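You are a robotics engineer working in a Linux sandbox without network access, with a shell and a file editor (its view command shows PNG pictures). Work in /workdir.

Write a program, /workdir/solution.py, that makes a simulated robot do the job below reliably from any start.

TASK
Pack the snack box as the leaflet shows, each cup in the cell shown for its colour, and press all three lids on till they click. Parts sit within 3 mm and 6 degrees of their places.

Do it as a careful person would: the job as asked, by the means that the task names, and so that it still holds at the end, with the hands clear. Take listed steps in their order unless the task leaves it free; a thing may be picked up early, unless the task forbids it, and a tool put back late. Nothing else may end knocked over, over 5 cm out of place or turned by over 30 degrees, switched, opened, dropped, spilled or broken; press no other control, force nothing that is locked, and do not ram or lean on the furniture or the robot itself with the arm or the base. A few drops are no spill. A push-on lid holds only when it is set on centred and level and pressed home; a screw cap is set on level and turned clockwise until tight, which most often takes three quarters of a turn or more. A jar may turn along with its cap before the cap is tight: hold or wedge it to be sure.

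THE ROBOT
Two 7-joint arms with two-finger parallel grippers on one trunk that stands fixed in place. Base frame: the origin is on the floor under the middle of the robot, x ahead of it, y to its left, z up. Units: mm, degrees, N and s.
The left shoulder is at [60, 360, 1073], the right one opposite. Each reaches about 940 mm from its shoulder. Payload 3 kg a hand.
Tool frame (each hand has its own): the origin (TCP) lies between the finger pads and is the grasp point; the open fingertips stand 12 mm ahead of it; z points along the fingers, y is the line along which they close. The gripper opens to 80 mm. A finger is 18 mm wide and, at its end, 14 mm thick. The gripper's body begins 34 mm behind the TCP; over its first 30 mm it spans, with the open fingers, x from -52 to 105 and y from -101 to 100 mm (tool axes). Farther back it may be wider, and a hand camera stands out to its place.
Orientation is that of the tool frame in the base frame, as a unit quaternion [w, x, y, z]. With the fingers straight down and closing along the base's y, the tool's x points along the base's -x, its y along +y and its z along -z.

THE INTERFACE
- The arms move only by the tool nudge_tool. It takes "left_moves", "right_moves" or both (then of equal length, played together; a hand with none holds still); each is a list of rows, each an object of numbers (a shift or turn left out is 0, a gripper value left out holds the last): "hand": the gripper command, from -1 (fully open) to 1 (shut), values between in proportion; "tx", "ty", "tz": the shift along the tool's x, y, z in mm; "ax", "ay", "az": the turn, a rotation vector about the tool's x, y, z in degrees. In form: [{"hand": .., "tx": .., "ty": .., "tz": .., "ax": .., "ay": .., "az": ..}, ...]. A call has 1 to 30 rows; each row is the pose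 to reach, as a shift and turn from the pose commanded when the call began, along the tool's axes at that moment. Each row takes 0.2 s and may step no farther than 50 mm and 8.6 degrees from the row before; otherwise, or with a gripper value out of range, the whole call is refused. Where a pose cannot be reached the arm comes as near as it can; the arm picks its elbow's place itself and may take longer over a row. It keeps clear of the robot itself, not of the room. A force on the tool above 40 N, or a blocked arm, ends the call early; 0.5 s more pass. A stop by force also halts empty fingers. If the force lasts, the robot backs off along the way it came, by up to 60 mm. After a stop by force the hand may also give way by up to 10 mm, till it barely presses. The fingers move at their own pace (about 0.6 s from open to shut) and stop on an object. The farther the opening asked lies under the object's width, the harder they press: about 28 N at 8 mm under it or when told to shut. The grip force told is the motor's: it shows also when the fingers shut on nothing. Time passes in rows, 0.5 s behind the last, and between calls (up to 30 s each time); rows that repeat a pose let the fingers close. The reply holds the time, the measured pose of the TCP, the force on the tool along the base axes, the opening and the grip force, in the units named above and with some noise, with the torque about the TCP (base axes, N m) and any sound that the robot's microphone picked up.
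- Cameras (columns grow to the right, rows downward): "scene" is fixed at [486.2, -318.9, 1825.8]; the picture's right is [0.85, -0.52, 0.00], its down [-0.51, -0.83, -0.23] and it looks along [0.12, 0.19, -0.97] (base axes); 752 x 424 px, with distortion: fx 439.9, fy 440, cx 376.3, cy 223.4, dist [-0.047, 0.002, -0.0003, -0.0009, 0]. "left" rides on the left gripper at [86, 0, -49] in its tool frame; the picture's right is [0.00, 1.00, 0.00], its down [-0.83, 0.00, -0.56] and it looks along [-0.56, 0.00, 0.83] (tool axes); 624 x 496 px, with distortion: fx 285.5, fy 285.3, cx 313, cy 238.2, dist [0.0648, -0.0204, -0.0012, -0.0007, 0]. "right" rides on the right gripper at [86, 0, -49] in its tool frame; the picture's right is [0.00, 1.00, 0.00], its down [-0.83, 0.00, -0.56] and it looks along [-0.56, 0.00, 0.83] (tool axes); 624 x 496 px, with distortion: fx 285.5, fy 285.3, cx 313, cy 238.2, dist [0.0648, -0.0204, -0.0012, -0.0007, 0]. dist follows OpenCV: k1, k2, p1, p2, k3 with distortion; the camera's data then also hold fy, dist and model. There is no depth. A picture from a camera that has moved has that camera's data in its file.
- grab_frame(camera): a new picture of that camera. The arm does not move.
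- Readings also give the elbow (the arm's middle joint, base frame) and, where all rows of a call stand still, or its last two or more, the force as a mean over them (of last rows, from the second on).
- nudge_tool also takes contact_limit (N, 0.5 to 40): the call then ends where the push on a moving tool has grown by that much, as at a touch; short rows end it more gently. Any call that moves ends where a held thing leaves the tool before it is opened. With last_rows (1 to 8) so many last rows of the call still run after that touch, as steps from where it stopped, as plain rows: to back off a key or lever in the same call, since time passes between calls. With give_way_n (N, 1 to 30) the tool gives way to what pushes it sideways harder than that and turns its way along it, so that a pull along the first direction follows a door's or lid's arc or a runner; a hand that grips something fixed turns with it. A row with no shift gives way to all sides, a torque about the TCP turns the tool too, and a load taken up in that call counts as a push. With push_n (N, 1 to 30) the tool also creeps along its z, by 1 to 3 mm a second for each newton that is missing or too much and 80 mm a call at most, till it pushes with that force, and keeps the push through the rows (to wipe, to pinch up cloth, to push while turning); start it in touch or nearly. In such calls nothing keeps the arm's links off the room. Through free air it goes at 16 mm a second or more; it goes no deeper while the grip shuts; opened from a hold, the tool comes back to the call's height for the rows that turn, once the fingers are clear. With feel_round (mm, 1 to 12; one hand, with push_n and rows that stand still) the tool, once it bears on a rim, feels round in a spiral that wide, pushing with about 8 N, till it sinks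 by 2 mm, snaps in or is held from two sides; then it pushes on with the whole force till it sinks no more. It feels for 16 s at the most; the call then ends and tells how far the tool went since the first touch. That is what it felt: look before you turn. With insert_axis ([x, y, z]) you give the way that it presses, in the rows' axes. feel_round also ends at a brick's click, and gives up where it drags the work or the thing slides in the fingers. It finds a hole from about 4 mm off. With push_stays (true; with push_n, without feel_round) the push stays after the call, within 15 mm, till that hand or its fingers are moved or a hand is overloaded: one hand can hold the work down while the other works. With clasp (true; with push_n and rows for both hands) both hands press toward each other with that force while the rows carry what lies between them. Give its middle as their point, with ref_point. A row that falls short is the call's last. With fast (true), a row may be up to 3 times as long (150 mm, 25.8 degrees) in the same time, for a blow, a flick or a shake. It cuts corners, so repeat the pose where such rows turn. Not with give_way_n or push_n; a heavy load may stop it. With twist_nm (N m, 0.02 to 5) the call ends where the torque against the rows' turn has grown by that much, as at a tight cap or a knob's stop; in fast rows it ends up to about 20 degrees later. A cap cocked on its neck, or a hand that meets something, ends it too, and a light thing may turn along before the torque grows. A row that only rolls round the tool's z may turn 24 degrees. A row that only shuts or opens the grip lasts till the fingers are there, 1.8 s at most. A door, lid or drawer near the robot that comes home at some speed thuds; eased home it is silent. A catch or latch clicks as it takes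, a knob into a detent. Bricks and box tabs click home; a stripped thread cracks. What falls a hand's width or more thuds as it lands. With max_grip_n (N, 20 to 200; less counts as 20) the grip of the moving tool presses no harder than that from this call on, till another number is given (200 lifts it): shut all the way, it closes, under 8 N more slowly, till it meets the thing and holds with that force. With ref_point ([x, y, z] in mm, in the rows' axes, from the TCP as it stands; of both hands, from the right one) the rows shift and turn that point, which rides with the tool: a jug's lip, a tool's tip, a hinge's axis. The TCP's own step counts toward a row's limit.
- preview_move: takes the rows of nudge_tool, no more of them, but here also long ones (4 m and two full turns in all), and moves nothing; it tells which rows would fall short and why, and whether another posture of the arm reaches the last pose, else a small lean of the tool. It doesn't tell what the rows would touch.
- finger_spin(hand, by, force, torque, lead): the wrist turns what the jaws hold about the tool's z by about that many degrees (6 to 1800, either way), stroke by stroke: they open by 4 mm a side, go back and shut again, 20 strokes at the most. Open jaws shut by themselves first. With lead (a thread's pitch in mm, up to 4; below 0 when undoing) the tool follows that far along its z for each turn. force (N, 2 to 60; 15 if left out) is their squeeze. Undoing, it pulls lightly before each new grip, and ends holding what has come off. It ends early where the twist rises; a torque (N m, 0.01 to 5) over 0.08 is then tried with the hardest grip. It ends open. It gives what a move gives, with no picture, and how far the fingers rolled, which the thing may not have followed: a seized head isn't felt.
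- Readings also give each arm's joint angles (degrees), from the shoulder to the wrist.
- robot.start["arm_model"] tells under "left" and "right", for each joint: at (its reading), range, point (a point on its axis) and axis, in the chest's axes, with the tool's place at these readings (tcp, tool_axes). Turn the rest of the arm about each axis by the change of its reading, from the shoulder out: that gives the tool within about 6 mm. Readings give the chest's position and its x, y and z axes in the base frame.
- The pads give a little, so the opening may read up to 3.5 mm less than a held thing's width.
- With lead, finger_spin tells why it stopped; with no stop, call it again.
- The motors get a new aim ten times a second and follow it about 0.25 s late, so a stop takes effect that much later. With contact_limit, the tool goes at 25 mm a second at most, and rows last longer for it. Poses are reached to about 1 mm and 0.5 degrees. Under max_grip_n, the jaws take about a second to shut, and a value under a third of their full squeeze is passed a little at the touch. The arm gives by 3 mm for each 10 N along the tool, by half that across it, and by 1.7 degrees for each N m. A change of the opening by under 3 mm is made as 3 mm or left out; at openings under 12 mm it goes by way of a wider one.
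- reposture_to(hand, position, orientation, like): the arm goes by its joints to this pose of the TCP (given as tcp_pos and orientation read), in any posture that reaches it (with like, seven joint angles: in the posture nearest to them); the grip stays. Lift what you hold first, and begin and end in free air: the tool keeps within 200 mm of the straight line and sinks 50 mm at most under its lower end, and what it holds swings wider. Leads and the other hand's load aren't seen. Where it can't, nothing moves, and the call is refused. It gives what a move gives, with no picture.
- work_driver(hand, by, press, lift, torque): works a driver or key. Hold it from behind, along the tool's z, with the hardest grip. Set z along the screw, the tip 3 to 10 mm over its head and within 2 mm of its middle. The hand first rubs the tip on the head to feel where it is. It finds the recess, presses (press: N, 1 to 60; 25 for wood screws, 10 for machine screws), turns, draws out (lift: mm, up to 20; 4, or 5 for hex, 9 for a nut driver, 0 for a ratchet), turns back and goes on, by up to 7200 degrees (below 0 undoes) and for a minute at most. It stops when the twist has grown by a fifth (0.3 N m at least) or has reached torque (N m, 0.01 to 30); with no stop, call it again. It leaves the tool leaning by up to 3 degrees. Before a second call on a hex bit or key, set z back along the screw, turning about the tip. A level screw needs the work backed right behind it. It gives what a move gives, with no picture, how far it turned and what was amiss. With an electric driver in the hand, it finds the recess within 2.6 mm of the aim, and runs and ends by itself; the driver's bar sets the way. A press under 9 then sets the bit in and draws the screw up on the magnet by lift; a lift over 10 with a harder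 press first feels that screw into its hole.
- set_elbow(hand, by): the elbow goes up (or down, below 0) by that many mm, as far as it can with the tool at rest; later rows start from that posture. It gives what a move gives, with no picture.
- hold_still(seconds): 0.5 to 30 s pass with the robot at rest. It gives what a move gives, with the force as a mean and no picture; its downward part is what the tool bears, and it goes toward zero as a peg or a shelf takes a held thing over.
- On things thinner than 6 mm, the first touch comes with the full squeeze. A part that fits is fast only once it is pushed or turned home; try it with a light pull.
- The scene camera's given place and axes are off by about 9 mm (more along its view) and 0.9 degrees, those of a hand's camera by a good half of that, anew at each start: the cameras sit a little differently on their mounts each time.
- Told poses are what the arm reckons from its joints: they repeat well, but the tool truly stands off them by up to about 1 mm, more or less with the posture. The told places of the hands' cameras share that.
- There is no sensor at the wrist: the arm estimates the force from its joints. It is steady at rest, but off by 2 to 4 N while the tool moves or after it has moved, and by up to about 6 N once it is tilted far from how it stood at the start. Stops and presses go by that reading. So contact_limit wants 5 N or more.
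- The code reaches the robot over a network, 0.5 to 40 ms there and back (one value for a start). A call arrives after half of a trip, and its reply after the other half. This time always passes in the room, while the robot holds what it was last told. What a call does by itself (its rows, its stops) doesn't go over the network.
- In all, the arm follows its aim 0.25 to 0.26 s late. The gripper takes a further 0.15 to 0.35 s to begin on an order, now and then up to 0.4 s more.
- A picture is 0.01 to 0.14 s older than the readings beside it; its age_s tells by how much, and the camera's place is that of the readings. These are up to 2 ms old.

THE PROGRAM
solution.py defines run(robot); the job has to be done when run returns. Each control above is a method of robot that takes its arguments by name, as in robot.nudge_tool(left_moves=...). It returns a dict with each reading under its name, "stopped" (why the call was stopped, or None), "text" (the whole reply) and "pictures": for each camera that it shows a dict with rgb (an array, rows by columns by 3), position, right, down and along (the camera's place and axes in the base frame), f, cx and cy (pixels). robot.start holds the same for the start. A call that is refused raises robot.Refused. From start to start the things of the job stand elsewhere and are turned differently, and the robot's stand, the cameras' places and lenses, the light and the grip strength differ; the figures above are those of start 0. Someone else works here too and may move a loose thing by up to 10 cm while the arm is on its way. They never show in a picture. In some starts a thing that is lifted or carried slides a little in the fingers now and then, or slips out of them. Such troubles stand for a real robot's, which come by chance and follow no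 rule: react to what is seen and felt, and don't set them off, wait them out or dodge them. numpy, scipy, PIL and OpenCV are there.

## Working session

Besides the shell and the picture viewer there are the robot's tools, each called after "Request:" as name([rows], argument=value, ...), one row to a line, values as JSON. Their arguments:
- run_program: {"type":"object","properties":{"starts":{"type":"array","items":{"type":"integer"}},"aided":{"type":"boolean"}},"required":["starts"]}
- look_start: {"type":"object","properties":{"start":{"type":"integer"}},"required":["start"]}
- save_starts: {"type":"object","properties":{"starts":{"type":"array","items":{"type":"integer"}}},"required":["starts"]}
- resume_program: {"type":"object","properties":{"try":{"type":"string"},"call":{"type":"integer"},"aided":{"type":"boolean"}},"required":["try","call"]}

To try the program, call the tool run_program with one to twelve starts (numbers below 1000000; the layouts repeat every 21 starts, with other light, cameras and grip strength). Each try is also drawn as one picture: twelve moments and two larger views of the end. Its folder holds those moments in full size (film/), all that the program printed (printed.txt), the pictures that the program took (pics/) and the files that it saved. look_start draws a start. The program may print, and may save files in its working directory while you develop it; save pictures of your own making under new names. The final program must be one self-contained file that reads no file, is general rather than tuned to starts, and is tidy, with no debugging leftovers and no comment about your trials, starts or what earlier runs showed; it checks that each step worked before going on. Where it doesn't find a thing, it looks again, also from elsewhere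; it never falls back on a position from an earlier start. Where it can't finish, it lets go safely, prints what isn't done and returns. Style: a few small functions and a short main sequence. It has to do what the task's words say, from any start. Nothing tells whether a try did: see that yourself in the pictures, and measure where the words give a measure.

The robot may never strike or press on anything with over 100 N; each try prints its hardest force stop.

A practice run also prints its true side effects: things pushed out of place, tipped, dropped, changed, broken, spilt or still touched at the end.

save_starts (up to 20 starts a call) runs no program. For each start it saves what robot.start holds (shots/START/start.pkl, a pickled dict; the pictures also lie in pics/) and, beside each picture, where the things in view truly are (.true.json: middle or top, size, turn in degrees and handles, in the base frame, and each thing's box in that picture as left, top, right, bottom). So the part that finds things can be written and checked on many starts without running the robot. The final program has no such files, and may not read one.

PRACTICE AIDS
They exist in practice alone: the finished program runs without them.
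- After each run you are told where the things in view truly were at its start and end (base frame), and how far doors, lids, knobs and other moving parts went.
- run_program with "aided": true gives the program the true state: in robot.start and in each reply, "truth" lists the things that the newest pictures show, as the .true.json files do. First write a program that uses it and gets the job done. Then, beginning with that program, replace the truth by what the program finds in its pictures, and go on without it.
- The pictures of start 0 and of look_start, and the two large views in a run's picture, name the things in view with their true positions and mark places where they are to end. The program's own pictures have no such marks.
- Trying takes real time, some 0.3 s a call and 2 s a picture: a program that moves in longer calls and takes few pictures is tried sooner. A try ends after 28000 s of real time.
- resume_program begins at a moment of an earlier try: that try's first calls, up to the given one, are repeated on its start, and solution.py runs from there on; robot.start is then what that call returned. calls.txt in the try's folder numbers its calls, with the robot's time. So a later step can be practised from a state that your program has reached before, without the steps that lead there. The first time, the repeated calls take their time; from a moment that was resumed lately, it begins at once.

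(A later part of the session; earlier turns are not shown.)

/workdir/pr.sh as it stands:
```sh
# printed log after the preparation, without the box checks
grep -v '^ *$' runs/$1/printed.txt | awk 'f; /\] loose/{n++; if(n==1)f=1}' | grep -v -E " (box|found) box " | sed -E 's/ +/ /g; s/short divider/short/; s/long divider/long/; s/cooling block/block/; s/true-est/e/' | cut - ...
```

```bash
cd /workdir && cat src/5_grasp.py
```

```text
# ---------------------------------------------------------------- choosing a hold

HOPELESS = 200  # no hold is tried that costs more


def edges(pieces):
    """Points along the rims and sides of prisms."""
    points = []
    for piece in pieces:
        rings = piece.reshape(2, -1, 3)
        for a, b in zip(rings.swapaxes(0, 1), np.roll(rings, 1, axis=1).swapaxes(0, 1)):
            rims = np.linspace(a, b, 1 + int(norm(a[1] - b[1]) / 4), endpoint=False)
            points.append(np.linspace(rims[:, 0], rims[:, 1], 3).reshape(-1, 3))
    return np.vstack(points)


def ledges(view, kind, T):
    """Points on the trays round a part that has come to lie on the bare table."""
    corners, grid = apply(T, np.vstack(kind.body)), table_grid(T[:2, 3], 240, 3, TABLE + TRAY)
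    if corners[:, 2].min() > TABLE + TRAY / 2:
        return []
    bare = np.nan_to_num([view.overhead(colour, grid) for colour in ("wood", "white", kind.colour)], nan=1).max(0)
    tray = cv2.medianBlur((bare < .3).astype(np.uint8), 3)
    cv2.fillConvexPoly(tray, cv2.convexHull(np.int32((corners - grid[0, 0])[:, :2] / 3 + .5)), 0)
    inner = cv2.erode(tray, np.ones((3, 3)))
    inner[::4, ::4] = 0
    return [grid[tray > inner]]


def clearance(hand, opening, obstacles):
    """The hand's least distance from the obstacles on its way in, negative where it hits one."""
    points = apply(inv(hand), obstacles[norm(obstacles - hand[:3, 3], axis=1) < 160])
    return min(np.maximum(piece.min(0) - (0, 0, 50) - points, points - piece.max(0)).max(1).min(initial=50)
               for piece in hand_pieces(opening))


def awkwardness(bench, arm, hand, opening, obstacles):
    """What speaks against bringing the fingers to this pose, an earlier failure there included."""
    hub, axis, _ = arm.wrist(hand)
    offsets = obstacles - arm.shoulder - hub
    along = offsets @ axis
    wrist = np.maximum(norm(offsets - np.outer(along, axis), axis=1) - 60, abs(along - 37) - 100).min()
    body = apply(hand, PALM)[:, 2].min() - TABLE - TRAY
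    room = min(wrist, body, clearance(hand, opening, obstacles))
    unlike = [norm(hand[:3, 3] - T[:3, 3]) + 40 * norm(np.cross(hand[:3, 1], T[:3, 1])) for T in bench.tried]
    return (4 * arm.strain(hand) + 15 * max(0, norm(hub) - SPAN - 8) + abs(arm.twist(hand)) / 90
            + 3 * max(0, 6 - room) + 20 * max(0, 2 - room) + sum(max(0, 50 - 2 * distance) for distance in unlike))


def hold(kind, pitch=0, aside=0):
    """The hand's pose on a part that it holds from above."""
    return down((-aside, 0, kind.tips + overhang(pitch)), 0, pitch)


def overhang(pitch):
    """How far the fingertips of a pitched hand reach below its grasp point."""
    return 12 * np.cos(np.radians(pitch)) + 9 * abs(np.sin(np.radians(pitch)))


def plan_drop(arm, kind, held, place):
    """What the best turn of the part in its place costs, and that turn."""
    def cost(turn):
        hand = place @ turn @ inv(held)
        return 3 * arm.strain(hand) + abs(wrap(heading(hand) - arm.bearing(hand[:3, 3]))) / 30

    best = min((flat(0, 0, 0, turn) for turn in ((45, 135, 225, 315) if kind.round else (0, 180))), key=cost)
    return cost(best), best


def top_holds(bench, arm, step, asides=(0,)):
    """Holds from above, each with what it costs to set the part down with it."""
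    kind = step.kind
    holds = [(hold(kind, pitch, aside), .3 * pitch + abs(aside) / 4)
             for pitch in range(0, 45 if kind.round else 25, 5) for aside in asides]
    return [(grasp, cost + plan_drop(arm, kind, inv(grasp), bench.box @ step.slot)[0]) for grasp, cost in holds]


def plan_grasp(bench, arm, step, T):
    """The best hold from above: its cost, the part's pose turned to suit it, and the hand's pose on that."""
    kind, obstacles = step.kind, bench.obstacles()

    def cost(choice):
        turn, (grasp, drop) = choice
        hand = T @ flat(0, 0, 0, turn) @ grasp
        return (awkwardness(bench, arm, hand, kind.width + 16, obstacles) + drop
                + 15 * abs(hand[2, 1]) + 15 * max(0, -hand[2, 0]))

    choice = min(product(range(0, 360, 10 if kind.round else 180), top_holds(bench, arm, step)), key=cost)
    note("grasp", choice[0], round(np.degrees(np.arcsin(choice[1][0][2, 0]))), round(cost(choice)))
    return cost(choice), T @ flat(0, 0, 0, choice[0]), choice[1][0]


def holds_on(kind, T):
    """Poses and widths at which a hand can close on a part: a fallen cup is taken near its foot,
    a lying divider by its long edges, and a leaning one is pinched at its top."""
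    if kind is DIP_LID and fallen(kind, T):
        return holds_on(kind, T @ kind.inverted)
    if not fallen(kind, T):
        return [(T @ flat(0, 0, 0, turn) @ hold(kind, pitch), kind.width)
                for turn in range(0, 360, 20 if kind.round else 180) for pitch in (0, 20)]
    ways = list(product((0, 180), (0, 15, 30)))
    if kind.round and tilt(T) > 150:
        return [(down(apply(T, (0, 0, 6)), yaw, pitch), 47) for yaw in range(0, 360, 20) for pitch in (0, 15)]
    if kind.round:
        return [(down(apply(T, (0, 0, 14)), azimuth(T[:3, 2]) + flip, pitch), 48) for flip, pitch in ways]
    holds = []
    for (flip, pitch), x in product(ways, (-56, -40, 40, 56) + ((-85, 85) if kind is LONG else (-20, 20))):
        low, high = sorted(apply(T, [(x, 0, 0), (x, 0, kind.height)]), key=lambda end: end[2])
        if high[2] - low[2] < 21:
            tips, width = (*(low + high)[:2] / 2, low[2] - 4.5), norm((high - low)[:2])
        else:
            tips, width = high + (low - high) * 4.5 / (high - low)[2] - (0, 0, 4.5), kind.width
        holds.append((raised(down(tips, azimuth(T[:3, 0]) + flip, pitch), overhang(pitch)), width))
    return holds


def pinches(kind, T):
    """Shallow holds on a lying cup, across it or from end to end, that do for lifting it out of a cell."""
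    return [(raised(down(apply(T, (0, 0, z)), azimuth(T[:3, 2]) + turn + flip), 18), width, extra)
            for z, turn, width, extra in ((36, 0, 50, 35), (22, 90, 44, 55)) for flip in (0, 180)
            if kind in CUPS and 40 < tilt(T) < 150]


def easiest_hold(bench, arm, kind, T, obstacles):
    """Its cost, the hand's pose and the width."""
    holds = [(*choice, 0) for choice in holds_on(kind, T)] + pinches(kind, T)
    return min(((awkwardness(bench, arm, hand, width + 14, obstacles) + extra, hand, width)
                for hand, width, extra in holds), key=lambda choice: choice[0])


def plan_drag(bench, arm, kind, T, view):
    """What it costs to draw a part to where it can be held, the shut hand's pose on it, and the shift."""
    obstacles, middle, points = bench.obstacles(), centre(kind, T), apply(T, edges(kind.body))
    frame = flat(*middle[:2], TABLE + 4, azimuth(T[:3, 2]) + 90 if fallen(kind, T) else heading(T))
    rest = frame @ (kind.inverted if tilt(T) > 150 else kind.lying) if fallen(kind, T) else frame
    half, lowest = abs(apply(inv(frame), points)[:, :2]).max(0), points[:, 2].min()
    asides = ([frame[:3, 0] * half[0] * part for part in (0, .5, -.5)] if kind in DIVIDERS
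              else [unit((arm.shoulder - middle) * (1, 1, 0)) * by for by in {0, 20 * (kind is DIP_LID)}])
    touches = [(backed(down(middle + aside, heading(frame) + yaw, pitch), 12), norm(aside) / 2 + pitch / 5)
               for aside, yaw, pitch in product(asides, range(0, 360, 30), (0, 20, 35))]
    touches = sorted(touches, key=lambda touch: awkwardness(bench, arm, touch[0], 0, obstacles) + touch[1])[:6]
    higher = obstacles[abs(obstacles[:, 2] - lowest - 20) < 17]

    def overlap(shift):
        return (half - abs(apply(inv(frame), higher - shift)[:, :2])).min(1).max(initial=0)

    def plan(shift, then):
        stages = np.vstack([np.linspace(0, shift, 9), np.linspace(shift, shift + then, 4)])
        efforts = [sum(awkwardness(bench, arm, pose(shift * part) @ hand, 0, obstacles) for part in (0, 1)) + extra
                   for hand, extra in touches]
        stuck = [unit(shift) @ unit(way) for start, way in bench.dragged if norm(start - middle) < 12]
        ends = [pose(shift * part + then) @ rest for part in (.6, 1)]  # the part may lag behind the fingers
        cost = (sum(easiest_hold(bench, arm, kind, end, obstacles)[0] for end in ends) / 2 + min(efforts)
                + 4 * sum(max(0, overlap(stage) - overlap(0)) for stage in stages)
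                + norm(shift) / 5 + norm(then) / 2 + 100 * np.sum(np.clip(stuck, 0, 1) ** 3))
        return cost, touches[np.argmin(efforts)][0], shift

    ways = [(apply(flat(0, 0, 0, yaw), (length, 0, 0)), np.zeros(3))
            for yaw in range(0, 360, 24) for length in (35, 60, 90)]
    if kind in DIVIDERS:  # out of a gap lengthwise, to be drawn sideways after that
        ways += [(frame[:3, 0] * x, frame[:3, 1] * y) for x in (-130, -90, -50, 50, 90, 130) for y in (-35, 35)]
    return min((plan(*way) for way in ways if on_table([view], pose(middle + sum(way)), 25)),
               key=lambda plan: plan[0], default=(np.inf, None, None))


def meetings(bench, giver, side, grasp):
    """Poses of a part in the air at which the two holds lean apart, each toward its own arm."""
    across = unit(grasp[:3, 2] - side[:3, 2]) * giver.sign
    up = (side[:3, 0] + grasp[:3, 0]) / 20 - grasp[:3, 2] - side[:3, 2]
    up = unit(up - across * (across @ up))
    turn = np.eye(4)
    turn[:3, :3] = np.cross(across, up), across, up
    return [flat(x, bench.box[1, 3] + y * giver.sign, TABLE + 190, yaw) @ pose(turn=(0, lean, 0)) @ turn
            for x, y, yaw, lean in product((560, 620), (0, 110), (-30, 0, 30), (0, 20))]


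def plan_handover(bench, giver, step, T):
    """The best handover: its cost, the first hold and its width, the second hold and its turn, where they meet."""
    kind, taker, obstacles = step.kind, bench.other(giver), bench.obstacles()
    holds = top_holds(bench, taker, step, [0] + [18, -18] * (kind in DIVIDERS) + [35, -35] * (kind is SHORT))
    sides = [(awkwardness(bench, giver, hand, width + 14, obstacles), inv(T) @ hand, width)
             for hand, width in holds_on(kind, T) if width > 10]
    pairs = []
    for first, side, width in sorted(sides, key=lambda item: item[0])[:20]:
        fingers = apply(side, edges(hand_pieces(width + 16)))
        turns = azimuth(side[:3, 1]) + np.arange(0, 360, 90) if kind.round else (0, 180)
        for (grasp, drop), turn in product(holds, [flat(0, 0, 0, turn) for turn in turns]):
            room = clearance(turn @ grasp, kind.width + 16, fingers)
            if room > 3:
                pairs.append((first + drop + max(0, 10 - room) + 10 * abs(side[2, 2]), side, width, grasp, turn))
    plans = [(cost + 4 * giver.strain(at @ side) + 4 * taker.strain(at @ turn @ grasp)
              + taker.strain(backed(at @ turn @ grasp, 110)), side, width, grasp, turn, at)
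             for cost, side, width, grasp, turn in sorted(pairs, key=lambda pair: pair[0])[:80]
             for at in meetings(bench, giver, side, turn @ grasp)]

    def with_carry(plan):
        cost, side, *_, at = plan
        return cost + max(map(giver.strain, giver.path(raised(T @ side, 110), at @ side, 100)))

    return min(sorted(plans, key=lambda plan: plan[0])[:300], key=with_carry, default=[np.inf])
```

```bash
cd /workdir && cat src/6_job.py; cat src/9_dev.py over.txt
```

```text
# ---------------------------------------------------------------- finding and picking

@dataclass
class Load:
    """A part in the fingers: its pose in the tool frame, and the hand's pose that puts it back."""
    kind: Kind
    width: float
    held: np.ndarray
    source: np.ndarray


@dataclass(eq=False)
class Step:
    """A part, its place in the box's frame, and from how far above that it is let go."""
    kind: Kind
    slot: np.ndarray
    drop: float = 1
    pot: "Step" = None
    clicked: bool = None
    error: tuple = (0, 0)

    @property
    def aim(self):
        """Where the part is taken: a dip lid goes to its pot as that was last seen."""
        return pose((*self.pot.error, 0)) @ self.slot if self.pot else self.slot


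def vacant(bench, kind):
    """The steps for this kind of part that are not done yet."""
    return [step for step in STEPS if step.kind is kind and step not in bench.packed]


def fit_in_place(bench, step, views):
    """The pose of a part that is taken to be in its place."""
    spread = ((1, .3, 5, .3, 4, .3) if step.kind in DIVIDERS else (3, 3, 4, 3, 3, 3) if step.kind is BLOCK
              else (3, 3, .5, .5, .5, 3))
    return fit(step.kind, bench.box @ step.slot, views, spread)


def doubt(bench, kind, T):
    """What speaks against a find: it is far from where the part was lost, on the leaflet, or a block on its side."""
    x, y, _ = point = centre(kind, T)
    on_leaflet = bench.left.leaflet[0] - 20 < y < bench.left.leaflet[1] + 20
    return (norm(point - bench.last_seen) / 2500 + max(0, x - bench.left.far + (60 if on_leaflet else -60)) / 120
            + (kind is BLOCK) * abs(T[2, 1]) / 5)


def strays(bench, kind, views, middle, radius):
    """Poses of parts of this kind that are not yet accounted for, each with how likely it is the lost one."""
    for view, (other, T) in product(views, bench.things()[1:]):
        if other.colour == kind.colour and not (kind is DIP_LID and other in DIVIDERS):
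            view.hide(other.body, T, 9)
    note("search", kind, flat(*middle[:2], TABLE), views)
    poses = [fit_in_place(bench, step, views) for step in vacant(bench, kind)]
    return [(belief(kind, T, views) - doubt(bench, kind, T), right_way_up(kind, T, views))
            for T in [*poses, *stray_poses(kind, views, middle, radius)]
            if -4 < centre(kind, T)[2] - TABLE < 110 and on_table(views, T)]


def search(bench, kind):
    """Look for a part from three sides of the point where it was lost, then all over the table."""
    point, middle = bench.last_seen, bench.box[:2, 3]
    arm = bench.arm_for(point)
    if kind is not LID:
        find_box(bench, arm)
    views = [arm.look_from(arm.vantage(np.array([*point[:2], TABLE + 20]), 280, [turn], 15))
             for turn in (50, 0, -60)]
    found = strays(bench, kind, views, point, 250)
    for arm in (arm, bench.other(arm)):
        if all(item[0] < .72 for item in found):
            found += strays(bench, kind, survey(bench, arm, middle), middle + (30, 250 * arm.sign), 380)
    share, T = max(found, key=lambda item: item[0], default=(0, None))
    if share > .6:
        note("stray", kind, T, views)
        return T
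    others = [item for item in bench.loose if item[0].colour != kind.colour]
    if len(others) == len(bench.loose):
        raise Lost(f"the {kind.name} is not to be seen")
    bench.loose = others
    raise Trouble("it may lie on a part of its own colour")


def urgency(bench, kind, T):
    """Low for a part that is best taken first: near the box, on top of others, and not fallen over."""
    return norm(T[:2, 3] - bench.box[:2, 3]) - 10 * centre(kind, T)[2] + 450 * fallen(kind, T)


def locate(bench, kind):
    """The arm that is to fetch a part of this kind, its view of it and the part's pose."""
    known = [n for n, (other, _) in enumerate(bench.loose) if other is kind]
    if not known:
        raise Trouble("it has not been found yet", bench.box[:3, 3])
    _, guess = bench.loose.pop(min(known, key=lambda n: urgency(bench, *bench.loose[n])))
    bench.last_seen = centre(kind, guess)
    arm = bench.arm_for(bench.last_seen)
    if bench.looker is not arm and not (kind is LID and covers(BOX, bench.box, guess[:3, 3], 60)):
        find_box(bench, arm)
    for turns in (TURNS, [50], [0], [-60]) if tilt(guess) > 20 else [TURNS]:
        view = arm.look_from(arm.vantage(bench.last_seen, 200 + kind.height / 2, turns))
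        T = settle(kind, guess, [view], .5)
        note("locate", kind, T, [view], guess)
        if support(view, kind, T) > (.6 if kind is LID else .5):
            return arm, view, T
    raise Trouble("it is no longer where it was")


def seize(bench, arm, kind, T, grasp, width, first):
    """Look at a part once more from close by and close the fingers on it."""
    arm.travel(backed(T @ grasp, 55))
    views, other = [first, arm.look()], bench.other(arm)
    for view in views:
        view.hide(hand_pieces(other.opening), other.pose)
    if other.load or covers(BOX, bench.box, T[:3, 3], 0):
        T = fit(kind, T, views, (2, 2, 2) + (2 if other.load else .5,) * 3, about=T @ kind.middle)
    else:
        T = settle(kind, T, views, 1)
    note("pick", kind, T, views)
    if min(support(view, kind, T) for view in views) < (.55 if kind is LID else .4 if tilt(T) < 20 else .25):
        raise Trouble("it is no longer where it was")
    goal = T @ grasp
    bench.tried.append(goal)
    arm.grip(width + (14 if fallen(kind, T) else 16))
    arm.reach(backed(goal, 50))
    touched = arm.move(goal, 2 if fallen(kind, T) else 4, contact_limit=7)
    if gap(arm.pose, goal) > 7:
        raise Trouble("the fingers did not get round it")
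    if touched:
        arm.move(backed(arm.aim, -1.5))
    slack = 8 if fallen(kind, T) else 4
    with suppress(Trouble):  # fingertips that rest on the table may trip the force stop as they close
        arm.grip(width - slack - 5)
    if abs(arm.opening - width) > slack or arm.opening < 1.2:
        raise Trouble("the fingers missed it")
    bench.tried.pop()
    arm.load = Load(kind, arm.opening, inv(grasp), goal)


def hand_over(bench, giver, kind, T, first, side, width, grasp, turn, meeting):
    """Take up a fallen part and pass it to the other hand, which takes it from its top."""
    taker = bench.other(giver)
    seize(bench, giver, kind, T, side, width, first)
    bench.tried.append(giver.aim)
    giver.move(raised(giver.aim, 110), 25)
    view = giver.look()
    lifted = fit(kind, view.hand @ inv(side), [view], (3, 1, 4, 10, 8, 2), (16, 10, 6, 4, 3, 2), view.hand)
    note("lifted", kind, lifted, [view], giver.pose @ inv(side))
    giver.travel(meeting @ side)
    held = giver.pose @ inv(view.hand) @ lifted @ turn
    seize(bench, taker, kind, held, grasp, kind.width, taker.look_from(backed(held @ grasp, 110)))
    taker.load.source = taker.drawn_in(flat(*centre(kind, T)[:2], TABLE + TRAY, heading(taker.aim)) @ grasp, SPAN)
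    giver.grip(width + 16)
    giver.move(backed(giver.aim, 70), 20)
    return bench.use(taker)


def drag(bench, arm, hand, shift):
    """Set the shut fingers on a part that cannot be held where it is, and draw it aside."""
    bench.dragged.append((bench.last_seen, shift))
    arm.travel(raised(hand, 55))
    arm.grip(0)
    arm.move(raised(hand, -10), 3, contact_limit=6)
    arm.move(raised(arm.aim, -2.5))
    arm.move(pose(shift) @ arm.aim, 5, push_n=5, contact_limit=22)
    arm.move(raised(arm.aim, 50), 15)


def slide_block(bench, arm, T, slot):
    """Draw a block to its place under the fingertips; one that has caught on an edge, by its high end."""
    end = np.sign(T[2, 0]) * (tilt(T) > 5)
    shift = slot[:3, 3] + 60 * end * np.sign(slot[:3, 0] @ T[:3, 0]) * slot[:3, 0] - apply(T, (63 * end, 0, 0))
    hands = [backed(down(apply(T, (40 * end, 0, BLOCK.height)), heading(slot) + yaw), 12) for yaw in (90, 270)]
    drag(bench, arm, min(hands, key=lambda hand: arm.strain(hand) + abs(arm.twist(hand)) / 30), shift * (1, 1, 0))


def lay_aside(bench, arm, kind, T, first, hand, width):
    """Lift a part out of a tight spot and lay it on bare table."""
    grid = table_grid(bench.box[:2, 3], 400, 10, TABLE)
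    bare = np.nan_to_num(arm.look_from(arm.vantage(bench.box[:3, 3], 400)).overhead("wood", grid)) > .5
    room = 10 * cv2.distanceTransform(bare.astype(np.uint8), cv2.DIST_L2, 3).clip(0, 9)
    foot = (*centre(kind, T)[:2], apply(T, np.vstack(kind.body))[:, 2].min())
    spots = [(pose(spot - foot) @ hand, free) for spot, free in zip(grid[bare], room[bare]) if free > room.max() - 25]
    seize(bench, arm, kind, T, inv(T) @ hand, width, first)
    arm.load.source = min(spots, key=lambda spot: 2 * arm.strain(spot[0]) + gap(spot[0], hand) / 30 - spot[1])[0]


def make_room(bench, arm, points):
    """Slide the box away from a part that is beside it, as long as no cups keep the fingers off its wall."""
    if any(step.kind.round for step in bench.packed) or not 30 < crowding(bench.box, points) < 90:
        return False
    goal = free_place(bench, [arm.look_from(arm.vantage(bench.box[:3, 3], 400))], points)
    if crowding(goal, points) > crowding(bench.box, points) - 15:
        return False
    bring_box(bench, goal)
    return True


def work_free(bench, arm, kind, T, view, cost, easy):
    """Do what helps with a part that is hard to take where it is; it has to be looked for anew after that."""
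    effort, *grasp = easiest_hold(bench, arm, kind, T, bench.obstacles())
    inside = covers(BOX, bench.box, centre(kind, T), 5)
    if fallen(kind, T) and effort < min(HOPELESS if inside else 30, cost - 50):
        lay_aside(bench, arm, kind, T, view, *grasp)
        raise Trouble("it had to be laid aside first")
    if inside:
        return
    if cost > 80 and make_room(bench, arm, apply(T, edges(kind.body))):
        raise Trouble("the box had to be moved away from it")
    effort, *way = plan_drag(bench, arm, kind, T, view)
    note("drag", round(effort), way[1])
    if effort < HOPELESS and cost > min(effort + easy, HOPELESS):
        drag(bench, arm, *way)
        raise Trouble("it had to be drawn clear first", arm.pose[:3, 3])


def pick(bench, step):
    """Take the step's part; gives the arm that holds it."""
    kind = step.kind
    arm, view, T = locate(bench, kind)
    for slot in [bench.box @ other.slot for other in vacant(bench, BLOCK) if kind is BLOCK]:
        if norm((T - slot)[:2, 3]) < 20 and T[2, 3] - slot[2, 3] < 36 and abs(slot[:3, 0] @ T[:3, 0]) > .8:
            slide_block(bench, arm, T, slot)
            raise Trouble("it had caught on its cell's edge")
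    bench.ledges = ledges(view, kind, T)
    cost, *plan = (plan_handover if fallen(kind, T) else plan_grasp)(bench, arm, step, T)
    note("plan", round(cost))
    easy = 40 if kind in DIVIDERS and tilt(T) > 20 else 120
    if cost > easy:
        work_free(bench, arm, kind, T, view, cost, easy)
    if cost > HOPELESS:
        raise Lost(f"the hands cannot get at the {kind.name}")
    if fallen(kind, T):
        return hand_over(bench, arm, kind, T, view, *plan)
    seize(bench, arm, kind, *plan, kind.width, view)
    return arm


# ---------------------------------------------------------------- placing

def box_in_place(bench, arm):
    """Whether the box stands where it did; the other hand looks where the load blocks the view."""
    own = arm.load.kind not in (BLOCK, LID)
    view = (arm if own else bench.other(arm)).look()
    view.hide(arm.load.kind.body, arm.pose @ arm.load.held, 14)
    if not own:
        view.hide(hand_pieces(arm.opening), arm.pose, 12)
    for step in bench.packed:
        if step.kind.round:
            view.hide(step.kind.body, bench.box @ step.slot)
    T = box_shift(bench, view, .5 if own else .25)
    if T is None or gap(T, bench.box) > 6:
        return False
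    if own:
        bench.box = T
    return True


def way_in(arm, step, slot, held):
    """The hand's poses from over a place down to it. A divider dips one corner into its groove,
    feels for the wall there and only then comes level."""
    depth = TABLE + RIM - slot[2, 3]
    if step.kind not in DIVIDERS:
        return [raised(slot, up) @ inv(held) for up in (depth + 20, step.drop)]
    half = step.kind.pieces[0][:, 0].max()
    ways = [[slot @ pose((end * (half + out), 0, up + 7), (0, end * lean, 0)) @ pose((-end * half, 0, -7)) @ inv(held)
             for out, up, lean in ((-.3, depth + 15, 6), (-.3, depth - 7, 6), (2.2, depth - 7, 6),
                                   (1.2, depth - 7, 6), (1.2, depth - 8, 0), (1.2, step.drop, 0))]
            for end in (1, -1)]
    return min(ways, key=lambda way: arm.strain(way[0]))


def lower(arm, step, slot):
    """Lower the load into a place; False where it lands on something on the way."""
    first, *way = way_in(arm, step, slot, arm.load.held)
    arm.reach(first)
    touched = any(arm.move(T, 2 if gap(T, arm.aim) < 24 else 4, contact_limit=7) for T in way)
    note("short by", touched, screw(inv(way[-1]) @ arm.pose))
    if touched and arm.pose[2, 3] - way[-1][2, 3] > (1.5 if step.kind is BLOCK else 20):
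        arm.move(raised(arm.aim, max(0, first[2, 3] - arm.aim[2, 3])), 10)
        return False
    return True


def place(bench, arm, step):
    """Carry the load over its place and set it in, feeling about where it catches on an edge."""
    slot = step.aim @ plan_drop(arm, step.kind, arm.load.held, bench.box @ step.slot)[1]
    over = raised(slot, RIM + 25 - slot[2, 3]) @ inv(arm.load.held)
    bench.use(arm).travel(bench.box @ over)
    if not box_in_place(bench, arm):
        known = bench.box
        find_box(bench, bench.use(bench.other(arm)))
        if gap(bench.box, known) < 4:  # the two arms reckon a little differently
            bench.box = known
        bench.use(arm).travel(bench.box @ over)
    arm.clicked = False
    if not any(lower(arm, step, bench.box @ slot @ pose((x, y, 0)))
               for x, y in ((0, 0), (0, 1.2), (0, -1.2), (2, 0), (-2, 0))):
        raise Trouble("it does not go into its place")
    bench.last_seen = arm.pose[:3, 3]
    release(arm)


def release(arm):
    arm.grip(arm.opening + (7 if arm.load and arm.load.kind is BLOCK else 10))
    arm.move(backed(arm.aim, 50), 15)


def let_go(bench):
    """Set down what a hand still holds, and lift the hands clear."""
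    for arm in sorted(bench.arms, key=lambda arm: arm.load is not None):
        if arm.load:
            bench.use(arm).travel(raised(arm.load.source, 40))
            arm.move(raised(arm.load.source, -10), 4, contact_limit=7)
            bench.last_seen = arm.pose[:3, 3]
        if arm.opening < 75:
            release(arm)


def press(bench, arm, step):
    """Push on a lid's middle with the shut fingers, harder and harder till it clicks."""
    T = down(apply(bench.box @ step.aim, (0, 0, step.kind.height + 12)), heading(arm.pose))
    arm.grip(0)
    arm.reach(raised(T, 14))
    arm.move(raised(T, -4), 1, contact_limit=5)
    for force in (10, 15, 20, 25, 30, 30):
        if not arm.clicked:
            arm.send([{}] * 6, push_n=force)
            note("press", force, arm.clicked, arm.pose[2, 3] - T[2, 3])
    step.clicked = arm.clicked
    arm.move(raised(T, 30), 15)
    if not step.clicked:
        raise Trouble("it did not click")


# ---------------------------------------------------------------- checking

def inspect(bench, arm, step):
    """A picture of a packed part, and its pose in the box's frame."""
    kind, T = step.kind, bench.box @ step.slot
    top, across = apply(T, (0, 0, kind.height)), (heading(T) + 90 - arm.bearing(T[:3, 3])) * arm.sign
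    view = arm.look_from(arm.vantage(top, 200, (across, across + 180), 20) if kind in DIVIDERS
                         else arm.vantage(top, 200, steepest=0))
    box = box_shift(bench, view)
    if box is not None:
        bench.box, bench.looker = box, arm
    elif kind is not LID:
        view = find_box(bench, arm)
    T = fit_in_place(bench, step, [view])
    note("after", kind, T, [view], bench.box @ step.slot)
    return view, inv(bench.box) @ T


def seated(step, T):
    """Whether a pose in the box's frame is the step's place, near enough to be left or centred."""
    shift = T[:3, 3] - step.slot[:3, 3]
    square = step.kind.round or abs(wrap(2 * (heading(T) - heading(step.slot)))) < 10
    return max(abs(shift)) < 8 and shift[2] < 4 and tilt(T) < 5 and square


def recentre(bench, arm, step, T, view):
    """Slide a part to its cell's middle: a round one between the fingers, a block under their tips."""
    if step.kind is BLOCK:
        slide_block(bench, arm, bench.box @ T, bench.box @ step.slot)
    else:
        seize(bench, arm, step.kind, *plan_grasp(bench, arm, step, bench.box @ T)[1:], step.kind.width, view)
        arm.move(pose(-bench.box[:3, :2] @ step.error) @ arm.aim, 1)
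        release(arm)


def confirm(bench, arm, step):
    """Check that the part sits in its place, and centre it if it has play there."""
    kind, bench.last_seen = step.kind, apply(bench.box, step.slot[:3, 3])
    for good in (1.3, 1.3, 1.8, 2.2, 2.8):
        view, T = inspect(bench, arm, step)
        if support(view, kind, bench.box @ T) < (.7 if kind.round else .4) or not seated(step, T):
            raise Trouble("it does not sit in its place")
        step.error = (T - step.slot)[:2, 3]
        if kind in SNUG or norm(step.error) < good:
            return
        note("centring", step.error)
        recentre(bench, arm, step, T, view)
    raise Trouble("it does not stay in its cell's middle")


def look_under(bench, arm, step):
    """Find the box, and centre the pot, anew: pressing a lid in vain may have moved them."""
    find_box(bench, bench.use(arm))
    if step.pot:
        confirm(bench, arm, step.pot)


def account_for(bench, step, T):
    """Note a part that was found again: as loose, or as packed where it sits in a place of its kind."""
    for other in vacant(bench, step.kind):
        if seated(other, inv(bench.box) @ T) and (other.clicked or other.kind not in LIDS):
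            return bench.packed.append(other)
    bench.loose.append((step.kind, T))


# ---------------------------------------------------------------- the job

def pack(bench, step):
    """Get one part into its place, finding it again after each mishap."""
    for attempt in range(15):
        try:
            if attempt:
                let_go(bench)
                account_for(bench, step, search(bench, step.kind))
            if step in bench.packed:
                return None if step.kind in SNUG else confirm(bench, bench.arm_for(bench.last_seen), step)
            arm = pick(bench, step)
            if step.clicked is False:
                look_under(bench, bench.other(arm), step)
            place(bench, arm, step)
            if step.kind in LIDS:
                press(bench, arm, step)
            confirm(bench, arm, step)
            return bench.packed.append(step)
        except Trouble as trouble:
            print(f"{step.kind.name}: {trouble}")
            bench.last_seen = bench.last_seen if trouble.point is None else trouble.point
            bench.packed, bench.looker = [other for other in bench.packed if other is not step], None
    raise Lost(f"the {step.kind.name} could not be packed")


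def stand_clear(bench):
    """End with empty hands, away from the box."""
    with suppress(Trouble):
        let_go(bench)
    for arm in bench.arms:
        with suppress(Trouble):
            arm.travel(bench.home(arm))


# the leaflet's steps in their order, with the places of its view from above
POTS = [Step(POT, flat(0, y, DECK)) for y in (33.3, -33.3)]
STEPS = ([Step(SHORT, flat(x, 0, FLOOR, 90)) for x in (33, -33)]
         + [Step(BLOCK, flat(x, 0, FLOOR, 90), drop) for x, drop in ((-66.3, 42), (0, 24), (66.3, 42))]
         + [Step(LONG, flat(0, 0, DECK))]
         + [Step(kind, flat(x, y, DECK)) for kind, x, y in (
             (OLIVE, -66.3, 33.3), (CHEESE, 66.3, -33.3), (CUCUMBER, 66.3, 33.3), (PEPPER, -66.3, -33.3))]
         + POTS + [Step(DIP_LID, raised(pot.slot, 36), 2, pot) for pot in POTS]
         + [Step(LID, flat(0, 0, 45), 2)])


def run(robot):
    bench = Bench(robot)
    try:
        prepare(bench)
        for step in STEPS:
            pack(bench, step)
        print("The box is packed and all three lids have clicked.")
    except Exception as reason:
        print(f"Stopped: {reason}. Not done:", ", ".join(s.kind.name for s in STEPS if s not in bench.packed))
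    stand_clear(bench)

# ---------------------------------------------------------------- practice-only logging
import pickle, sys, traceback, time
np.set_printoptions(linewidth=250, suppress=True, precision=1)
LOG, NOTES = [], []
def desc(T):
    return f"({T[0,3]:.1f},{T[1,3]:.1f},{T[2,3]:.1f}) y{heading(T):.1f} t{tilt(T):.1f}"
def note(what, *a):
    if a and isinstance(a[0], Kind):
        kind, T, views = a[:3]
        s = f"{what} {kind.name} {desc(T)} sup {[round(float(support(v, kind, T)), 2) for v in views]}"
        if len(a) > 3: s += f" off {screw(inv(a[3]) @ T)}"
        truth = next((r['truth'] for n, k, r in LOG[::-1] if isinstance(r, dict) and 'truth' in r), None)
        if truth:
            truth = truth['things'] if isinstance(truth, dict) else truth
            mid = apply(T, (0, 0, 27 if kind is BOX else kind.height / 2))
            c = [t for t in truth if t['name'].endswith(kind.name)]
            if c:
                t = min(c, key=lambda t: norm(t['centre'] - mid))
                s += f" | true-est {t['centre'] - mid} y{t['yaw']} t{t['tilt']}"
        NOTES.append((what, kind.name, T, [(v.index, v.hand, v.arm.mount, v.gap) for v in views]))
        print(f"[{len(LOG)}] n{len(NOTES) - 1}", s)
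    else:
        print(f"[{len(LOG)}]", what, *a)
_init = View.__init__
def _vinit(self, picture, arm):
    _init(self, picture, arm); self.index, self.gap = len(LOG) - 1, arm.opening
View.__init__ = _vinit
class Tap:
    def __init__(s, robot):
        s.robot, s.start, s.Refused = robot, robot.start, robot.Refused
    def __getattr__(s, name):
        def call(**kw):
            r = getattr(s.robot, name)(**kw)
            LOG.append((name, kw, r))
            odd = [l for l in r['text'].split('\n') if not l.startswith(('t:', 'left_', 'right_', 'chest', 'taken', 'left joints', 'right joints'))]
            side = 'left' if 'left_moves' in kw else 'right'
            odd = [l for l in odd if not l.startswith("stops so far")]
            if name != "set_elbow" and odd or VERBOSE and name == 'nudge_tool' and (len(kw) > 1 or 'hand' in kw[side + '_moves'][0]):
                print(f"   [{len(LOG) - 1}] {side} t{r.get('t')}", {k: v for k, v in kw.items() if 'moves' not in k}, r.get(side + '_tcp_pos'), 'F', r.get(side + '_contact_force'), 'open', r.get(side + '_opening'), r.get(side + '_gripper_force'), ' / '.join(odd).replace(': the force on the tool changed by as much as was asked', ' TOUCH').split('; the commanded')[0][:230])
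            return r
        return call
VERBOSE = False
exec(DEV)
_run = run
def run(robot):
    try:
        _run(Tap(robot))
    except Exception:
        traceback.print_exc(file=sys.stdout)
    pickle.dump((robot.start, LOG, NOTES), open('log.pkl', 'wb'))
    print('cpu', time.process_time(), '\n' + ' ' * 3000)
# test harness: chosen parts are let go over the box, or are taken to sit otherwise in the fingers
_place, _done, ALL = place, set(), list(STEPS)
STEPS[:] = [ALL[n] for n in globals().get('KEEP', range(15))]
_rng = np.random.default_rng()
_u = lambda a, b: _rng.choice([-1, 1]) * _rng.uniform(a, b)
def place(bench, arm, step):
    n = ALL.index(step)
    if step in _done: return _place(bench, arm, step)
    _done.add(step)
    if _rng.random() < SLIDE.get(n, 0):
        off = pose((_u(2, 5), 0, _rng.uniform(0, 2)), (0, _u(3, 11), 0))
        print("TEST slide", step.kind.name, screw(off)); arm.load.held = off @ arm.load.held
    elif _rng.random() < DROP.get(n, 0):
        slot = step.slot @ plan_drop(arm, step.kind, arm.load.held, bench.box @ step.slot)[1]
        goal = bench.box @ raised(slot, RIM + 25 - slot[2, 3]) @ inv(arm.load.held)
        back = unit((arm.aim - goal)[:3, 3] * (1, 1, 0)) * _rng.uniform(0, 1) ** 2 * 110
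        bench.use(arm).travel(pose(back + (0, 0, -_rng.uniform(0, 8))) @ goal @ pose(turn=(0, _u(0, 14), 0)))
        point = arm.pose[:3, 3]
        print("TEST drop", step.kind.name, back)
        arm.grip(arm.opening + 14)
        raise Trouble("TEST", point)
    return _place(bench, arm, step)
_pack = pack
def pack(bench, step):
    try:
        _pack(bench, step)
    except Lost as e:
        print("TEST gave up:", step.kind.name, e)
        raise
```

```bash
cd /workdir && ls runs | tail -8; sh pr.sh 035_start7 200 | tail -60
```

```text
034_start4
034_start7
035_start1
035_start10
035_start15
035_start18
035_start19
035_start7
[881] n191 pick dip lid (668.1,-159.1,752.4) y178.3 t180.0 sup [1.0, 1.0] | e [-0.1 0.1 -0.4] y67.0 t180
[888] n192 lifted dip lid (667.9,-159.1,862.9) y179.0 t178.8 sup [0.95] off [-0.2 -0.2 -0.2 0.8 -0.8 -0.5] | e [0.2 0. 0.1] y67.0 t180
[895] n193 pick dip lid (620.3,-122.0,930.6) y-101.0 t91.5 sup [0.0, 0.0] | e [-0.6 0.1 -0.5] y167.0 t91
dip lid: it is no longer where it was
 [899] right t1662.0 {'contact_limit': 7} [669.2, -159.0, 756.3] F [-0.9, -0.7, 1.1] open 57.0 26.3 stopped in row 13 (right hand) TOUCH
[912] n196 search dip lid (669.2,-159.0,740.0) y-0.0 t0.0 sup [1.0, 1.0, 1.0] | e [-2.2 0. 0. ] y67.0 t180
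[912] n197 stray dip lid (668.3,-158.5,752.3) y-178.5 t175.7 sup [1.0, 1.0, 1.0] | e [-0.8 -0.5 -0.3] y67.0 t180
[914] n198 locate dip lid (668.0,-159.1,752.3) y-178.5 t180.0 sup [1.0] off [-0.3 0.7 -0. -0. 4.3 0. ] | e [-1. 0.1 -0.3] y67.0 t180
[914] plan 151
[914] drag 18 [-34.2 7.3 0. ]
 [917] right t1708.8 {'contact_limit': 6} [649.0, -165.1, 764.5] F [1.0, -1.5, 1.1] open 0.0 20.5 stopped in row 19 (right hand) TOUCH
dip lid: it had to be drawn clear first
[934] n201 search dip lid (615.3,-158.2,740.0) y-0.0 t0.0 sup [0.01, 0.01, 0.02] | e [46.7 0.2 0. ] y65.0 t180
[934] n202 stray dip lid (662.7,-157.7,752.0) y-179.6 t180.0 sup [1.0, 1.0, 1.0] | e [-0.7 -0.3 -0. ] y65.0 t180
[936] n203 locate dip lid (662.7,-158.0,752.1) y-179.6 t180.0 sup [1.0] off [-0. 0.2 -0.1 -0. 0. 0. ] | e [-0.7 -0. -0.1] y65.0 t180
[936] plan 95
[939] n204 pick dip lid (662.8,-157.9,752.1) y-179.6 t180.0 sup [1.0, 0.94] | e [-0.8 -0.1 -0.1] y65.0 t180
[946] n205 lifted dip lid (663.0,-158.4,863.3) y-179.4 t178.1 sup [0.42] off [ 0.9 0.4 -0.9 -1.7 0.8 0.1] | e [-1.1 0.6 -1.3] y66.0 t180
[955] n206 pick dip lid (558.9,-12.2,930.5) y91.7 t89.3 sup [0.0, 0.85] | e [ 0.2 0.2 -0.6] y2.0 t90
dip lid: it is no longer where it was
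 [961] right t1801.5 {'contact_limit': 7} [663.7, -158.5, 754.4] F [-1.4, -0.9, 1.4] open 56.6 25.4 stopped in row 13 (right hand) TOUCH
[976] n209 search dip lid (663.7,-158.5,740.0) y-0.0 t0.0 sup [1.0, 1.0, 1.0]
[976] n210 stray dip lid (662.3,-158.6,751.8) y179.9 t180.0 sup [1.0, 1.0, 1.0]
[978] n211 locate dip lid (662.6,-158.5,751.8) y179.9 t180.0 sup [1.0] off [ 0.3 -0.1 -0.1 0. 0. 0. ]
[978] plan 133
[978] drag 29 [54.8 24.4 0. ]
[982] n212 pick dip lid (662.3,-158.6,752.1) y179.9 t180.0 sup [1.0, 1.0]
[989] n213 lifted dip lid (662.1,-159.1,863.3) y179.6 t179.4 sup [0.94] off [ 0.1 0.3 -0.6 0.5 -0.2 0.6] | e [-0.1 0.1 -0.3] y65.0 t180
[996] n214 pick dip lid (620.5,-122.2,931.0) y-101.8 t90.9 sup [0.0, 0.0] | e [-0.8 -0.7 -0.9] y167.0 t91
dip lid: it is no longer where it was
 [1000] right t1889.1 {'contact_limit': 7} [662.9, -158.8, 755.7] F [-0.5, -1.0, 1.3] open 56.6 25.4 stopped in row 12 (right hand) TOUCH
[1013] n217 search dip lid (662.9,-158.8,740.0) y-0.0 t0.0 sup [1.0, 1.0, 0.91] | e [-0.9 0.8 0. ] y65.0 t180
[1013] n218 stray dip lid (662.7,-159.1,752.9) y-179.0 t170.9 sup [1.0, 1.0, 1.0] | e [-0.6 0.2 -1. ] y65.0 t180
[1015] n219 locate dip lid (662.8,-159.0,752.8) y-179.0 t170.9 sup [1.0] off [ 0.1 -0.1 0.1 -0. 0. -0. ] | e [-0.8 0.1 -0.9] y65.0 t180
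[1015] plan 90
[1018] n220 pick dip lid (662.9,-158.3,752.2) y-178.9 t180.0 sup [1.0, 0.93] | e [-0.9 0.3 -0.2] y65.0 t180
 [1021] right t1927.9 {'contact_limit': 7} [663.3, -158.6, 759.8] F [-1.8, -1.3, 2.6] open 71.4 0.0 stopped in row 5 (right hand) TOUCH
[1026] n221 lifted dip lid (664.1,-156.5,860.1) y-179.2 t179.3 sup [0.61] off [ 0.4 -2.4 5.9 0.4 0.4 0.2] | e [-1.1 -1.6 0.9] y65.0 t180
[1033] n222 pick dip lid (559.4,-8.0,930.2) y90.7 t90.3 sup [0.0, 1.0] | e [ 0.6 -0. -1.1] y180.0 t90
dip lid: it is no longer where it was
 [1038] right t1968.4 {'contact_limit': 7} [663.3, -157.7, 759.1] F [0.5, -0.2, 1.1] open 56.6 26.0 stopped in row 11 (right hand) TOUCH
[1051] n225 search dip lid (663.3,-157.7,740.0) y-0.0 t0.0 sup [1.0, 1.0, 1.0] | e [-0.3 0.7 0. ] y66.0 t180
[1051] n226 stray dip lid (663.7,-157.6,752.4) y-178.6 t175.0 sup [1.0, 1.0, 1.0] | e [-0.2 0.6 -0.5] y66.0 t180
[1053] n227 locate dip lid (663.3,-157.7,752.5) y-178.6 t180.0 sup [1.0] off [-0.4 0.1 -0. -0. 5. 0. ] | e [-0.2 0.7 -0.5] y66.0 t180
[1053] plan 157
[1053] drag 18 [23.4 26. 0. ]
 [1056] right t2022.6 {'contact_limit': 6} [645.0, -163.7, 764.4] F [0.0, -1.9, 0.9] open 0.0 20.6 stopped in row 19 (right hand) TOUCH
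dip lid: it had to be drawn clear first
[1073] n230 search dip lid (667.7,-138.2,740.0) y-0.0 t0.0 sup [0.08, 0.11, 0.07]
[1073] n231 stray dip lid (687.5,-132.2,751.8) y180.0 t175.2 sup [1.0, 1.0, 1.0]
[1075] n232 locate dip lid (686.8,-132.1,751.9) y180.0 t180.0 sup [1.0] off [-0.7 -0. -0. 0. 4.8 0. ]
[1075] plan 12
[1078] n233 pick dip lid (686.6,-132.3,752.0) y180.0 t180.0 sup [1.0, 0.95]
[1085] n234 lifted dip lid (688.1,-129.5,863.4) y-179.9 t177.2 sup [0.35] off [ 1.1 -2.5 -1.2 -2.7 0.3 -0.2] | e [-1.1 -2.2 -0.4] y66.0 t180
[1094] n235 pick dip lid (559.3,-14.1,930.2) y91.6 t89.4 sup [0.0, 0.9] | e [-0.2 0.1 -1.3] y-2.0 t91
dip lid: it is no longer where it was
TEST gave up: dip lid the dip lid could not be packed
Stopped: the dip lid could not be packed. Not done: dip lid, box lid
 [1100] right t2118.7 {'contact_limit': 7} [685.8, -131.6, 753.5] F [0.2, -1.3, -0.4] open 56.6 25.9 stopped in row 12 (right hand) TOUCH
cpu 274.07920031 
```

```bash
cd /workdir && cat sheet.py lg.py ed.py pq.sh; sh pr.sh 035_start1 200 | tail -70
```

```text
# python3 sheet.py run out cols n n n ...
import sys,glob
from PIL import Image, ImageDraw
r,out,cols,*ns=sys.argv[1:]; cols=int(cols); W=1560//cols; H=W*496//624
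im=Image.new('RGB',(W*cols,H*((len(ns)+cols-1)//cols)))
for i,n in enumerate(ns):
    f=glob.glob(f'runs/{r}*/pics/{int(n):03d}_*.png')[0]
    p=Image.open(f).convert('RGB').resize((W,H)); ImageDraw.Draw(p).text((4,4),f.split('/')[-1],fill=(255,255,0))
    im.paste(p,(W*(i%cols),H*(i//cols)))
im.save(f'tmp/{out}.png')
from offl import *
import sys
def load(run):
    global start,LOG,NOTES
    BAL.clear()
    start,LOG,NOTES=pickle.load(open(sorted(glob.glob(f'/workdir/runs/{run}*'))[0]+'/log.pkl','rb')); return start,LOG,NOTES
KINDS={k.name:k for k in list(globals().values()) if isinstance(k,Kind)}
def pic(i): return list(LOG[i][2]['pictures'].values())[0]
BAL={}
def mkview(i,hand,mount,gap):
    side=LOG[i][1]['camera']; key=(id(LOG),side)
    if key not in BAL:
        a=FA(hand,mount,gap); View(pic(next(j for j,l in enumerate(LOG) if l[0]=='grab_frame' and l[1]['camera']==side)),a); BAL[key]=a.balance
    a=FA(hand,mount,gap); a.balance=BAL[key]; return View(pic(i),a)
def truth(i):
    t=LOG[i][2].get('truth',[]); return t['things'] if isinstance(t,dict) else t
def sub(f,a,b,n=1):
    f='/workdir/src/'+f; s=open(f).read(); assert s.count(a)==n or n==0 and a in s,(f,a,s.count(a)); open(f,'w').write(s.replace(a,b))
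def between(f,a,b,new):
    f='/workdir/src/'+f; s=open(f).read(); i=s.index(a); j=s.index(b,i) if b else len(s); open(f,'w').write(s[:i]+new+s[j:])
import glob,os
def S(a,b):
    fs=[os.path.basename(f) for f in glob.glob('/workdir/src/[1-6]*.py') if a in open(f).read()]; assert len(fs)==1,(a,fs); sub(fs[0],a,b)
# short log
sh pr.sh $1 ${2:-150} | grep -v -E "\] n[0-9]+ (search|locate)|\] grasp" | sed -E 's/stops so far: [0-9]+(, the hardest at [0-9]+ N)?//; s/stopped in row [0-9]+ \([a-z]+ hand\)//; s/contact_limit/cl/' | grep -v -E "^ \[[0-9]+\] (left|right) t[0-9.]+ \{\}.* [0-9.]+ *$"
[409] n90 locate hummus pot (679.6,-130.2,763.8) y160.7 t90.0 sup [0.97] off [-0.3 0.2 0.6 -0. 0. -0. ] | e [ 0.1 -0.5 0.2] y-19.0 t86
[409] plan 12
[413] n91 pick hummus pot (679.4,-130.8,763.1) y160.7 t86.8 sup [0.97, 0.97] | e [ 0.4 0. -0.3] y-19.0 t86
[420] n92 lifted hummus pot (679.1,-131.0,871.9) y178.0 t84.9 sup [0.97] off [ 0.1 -0.8 -0.5 -1.6 -0.1 1.6] | e [0.6 0.3 1.2] y-19.0 t86
[425] n93 pick hummus pot (561.6,0.9,930.6) y-88.9 t58.7 sup [1.0, 1.0] | e [ 0.5 -0.7 -0.1] y0.0 t59
[440] short by False [ 0.4 -0. 0.1 -0.3 0.3 -0.2]
[446] n96 after hummus pot (655.5,35.5,764.4) y-171.9 t0.0 sup [1.0] off [ 0.6 -0.9 0.4 0. 0. -0.1] | e [ 0.5 -0.6 -0.4] y51.0 t0
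[453] n99 locate dip lid (776.5,-429.7,748.5) y0.0 t0.0 sup [1.0] off [-0. 0.5 1.8 0. 0. 0. ] | e [ 0.5 -0.3 -0.5] y-90.0 t0
[453] grasp 40 0 1
[453] plan 1
[456] n100 pick dip lid (776.3,-429.7,747.8) y40.0 t0.0 sup [1.0, 1.0] | e [ 0.7 -0.3 0.2] y-90.0 t0
 [461] right t759.9 {} [701.9, -167.8, 836.0] F [0.9, 0.7, 0.1] open 49.0 0.1 stopped in row 12 (right hand): the held thing left the tool
dip lid: it slipped out of the right hand
[474] n103 search dip lid (701.9,-167.8,740.0) y-0.0 t0.0 sup [0.01, 0.0, 0.02] | e [ 6.1 -36.2 8. ] y-61.0 t0
[474] n104 stray dip lid (707.3,-203.9,746.8) y-1.0 t0.0 sup [1.0, 1.0, 1.0] | e [ 0.7 -0.1 1.2] y-61.0 t0
[476] n105 locate dip lid (707.1,-203.6,748.1) y-1.0 t0.0 sup [1.0] off [-0.1 0.3 1.3 0. -0. -0. ] | e [ 0.9 -0.4 -0.1] y-61.0 t0
[476] grasp 60 0 1
[476] plan 1
[479] n106 pick dip lid (707.0,-203.7,747.9) y59.0 t0.0 sup [1.0, 0.95] | e [ 1. -0.3 0.1] y-61.0 t0
[489] short by False [-0.2 -0.6 -0.3 -0.1 -0.1 -0. ]
 [493] right t809.0 {'contact_limit': 5} [665.3, -32.0, 824.1] F [1.4, 0.9, 0.7] open 0.0 23.7 stopped in row 19 (right hand) TOUCH
[495] press 10 False -2.244291863462422e-08
[496] press 15 False -0.2000000224429641
 [496] right t814.2 {'push_n': 20} [666.9, -31.1, 822.5] F [-0.7, -2.2, 19.1] open 0.0 24.1 heard: snap
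[497] press 20 True -1.5000000224429186
[502] n109 after dip lid (664.6,-32.8,799.9) y-171.8 t0.0 sup [0.95] off [ 1.2 0.5 -0.1 -0. 0. 0. ] | e [ 0.4 -0.2 -0.9] y-68.0 t0
[504] n110 locate dip lid (864.2,-340.3,739.9) y0.0 t0.0 sup [1.0] off [0.4 0.2 1.3 0. 0. 0. ] | e [ 0.8 -0.7 0.1] y-58.0 t0
[504] grasp 150 5 3
[504] plan 3
[507] n111 pick dip lid (864.4,-340.4,739.5) y150.0 t0.0 sup [1.0, 0.98] | e [ 0.6 -0.6 0.5] y-58.0 t0
TEST drop dip lid [ 46. -82.6 -0. ]
dip lid: TEST
[525] n114 search dip lid (702.6,-48.5,740.0) y-0.0 t0.0 sup [0.0, 0.05, 0.05] | e [ 0.4 -0.5 70. ] y-156.0 t4
[525] n115 stray dip lid (702.2,-49.2,809.4) y0.7 t4.8 sup [1.0, 1.0, 1.0] | e [0.3 0.2 0.6] y-156.0 t4
[527] n116 locate dip lid (702.7,-49.5,809.4) y0.7 t4.8 sup [0.77] off [ 0.5 -0.4 0. -0. 0. 0. ] | e [-0.2 0.5 0.7] y-156.0 t4
[527] grasp 60 0 2
[527] plan 2
[529] n117 pick dip lid (702.1,-49.3,809.7) y60.6 t4.7 sup [0.78, 0.92] | e [0.4 0.6 0.4] y-156.0 t4
[539] short by False [-0.1 0.3 -0.3 0.3 -0. -0.3]
 [543] right t888.3 {'contact_limit': 5} [654.4, 34.6, 824.1] F [0.9, 0.5, 0.7] open 0.0 23.8 stopped in row 18 (right hand) TOUCH
[545] press 10 False -0.5000000894390269
[546] press 15 False -0.4000000894390041
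 [546] right t893.4 {'push_n': 20} [656.8, 36.0, 822.6] F [-2.5, -0.1, 20.3] open 0.0 23.1 heard: snap
[547] press 20 True -1.4000000894390041
[552] n120 after dip lid (654.9,34.5,800.0) y-171.6 t0.0 sup [0.98] off [ 1.2 -0.9 0. 0. 0. -0. ] | e [ 1.1 -0.5 -1. ] y-164.0 t0
[552] centring [ 1.2 -0.9]
[552] grasp 230 0 1
[554] n121 pick dip lid (654.8,34.1,799.1) y58.4 t0.0 sup [0.98, 0.92] | e [ 1.2 -0.1 -0.1] y-164.0 t0
[565] n123 after dip lid (656.4,33.5,800.0) y-171.6 t0.0 sup [0.99] off [-0.4 -0.1 -0. -0. -0. -0. ] | e [ 0.6 0.5 -1. ] y-164.0 t0
[570] n126 locate box lid (736.1,248.0,747.6) y-89.6 t0.0 sup [0.89] off [-0.2 1.2 -0. 0. -0. 0.2] | e [-0.1 -1. 0.4] y-90.0 t0
[570] grasp 0 0 2
[570] plan 2
[572] n127 pick box lid (735.6,248.0,747.5) y-89.7 t0.0 sup [1.0, 1.0] | e [ 0.4 -1. 0.5] y-90.0 t0
TEST drop box lid [23.3 77. -0. ]
box lid: TEST
[590] n128 search box lid (684.7,78.2,740.0) y-0.0 t0.0 sup [0.0, 0.01, 0.39] | e [-23.7 4.8 39. ] y3.0 t19
[590] n129 stray box lid (657.1,77.6,776.7) y4.2 t14.4 sup [0.88, 1.0, 1.0] | e [ 1.2 -1.6 3.3] y3.0 t19
[592] n130 locate box lid (657.4,79.0,776.6) y4.1 t14.1 sup [1.0] off [ 0.4 1.3 0.3 0.3 -0. -0.1] | e [ 0.9 -2.8 3.3] y3.0 t19
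[592] grasp 0 0 5
[592] plan 5
[594] n131 pick box lid (658.4,78.2,777.4) y4.4 t13.9 sup [1.0, 0.87] | e [ 0.5 -2.1 2.5] y3.0 t19
[604] short by False [-0.1 0.6 0.2 -0.1 -0. -0. ]
 [608] left t995.3 {'contact_limit': 5} [660.9, 0.7, 857.5] F [0.6, -0.1, 1.9] open 0.0 24.0 stopped in row 16 (left hand) TOUCH
[610] press 10 False 0.39999999999997726
[611] press 15 False 0.20000000000004547
 [611] left t1000.4 {'push_n': 20} [661.2, 0.6, 856.3] F [-6.6, 3.7, 20.2] open 0.0 24.1 heard: snap
[612] press 20 True -0.7000000000000455
[617] n134 after box lid (661.2,1.2,784.9) y-171.8 t0.0 sup [1.0] off [-0.3 -0.1 -0.1 0. -0. 0.1] | e [ 0.8 -0.2 -0.9] y8.0 t0
The box is packed and all three lids have clicked.
cpu 55.647680596 
```

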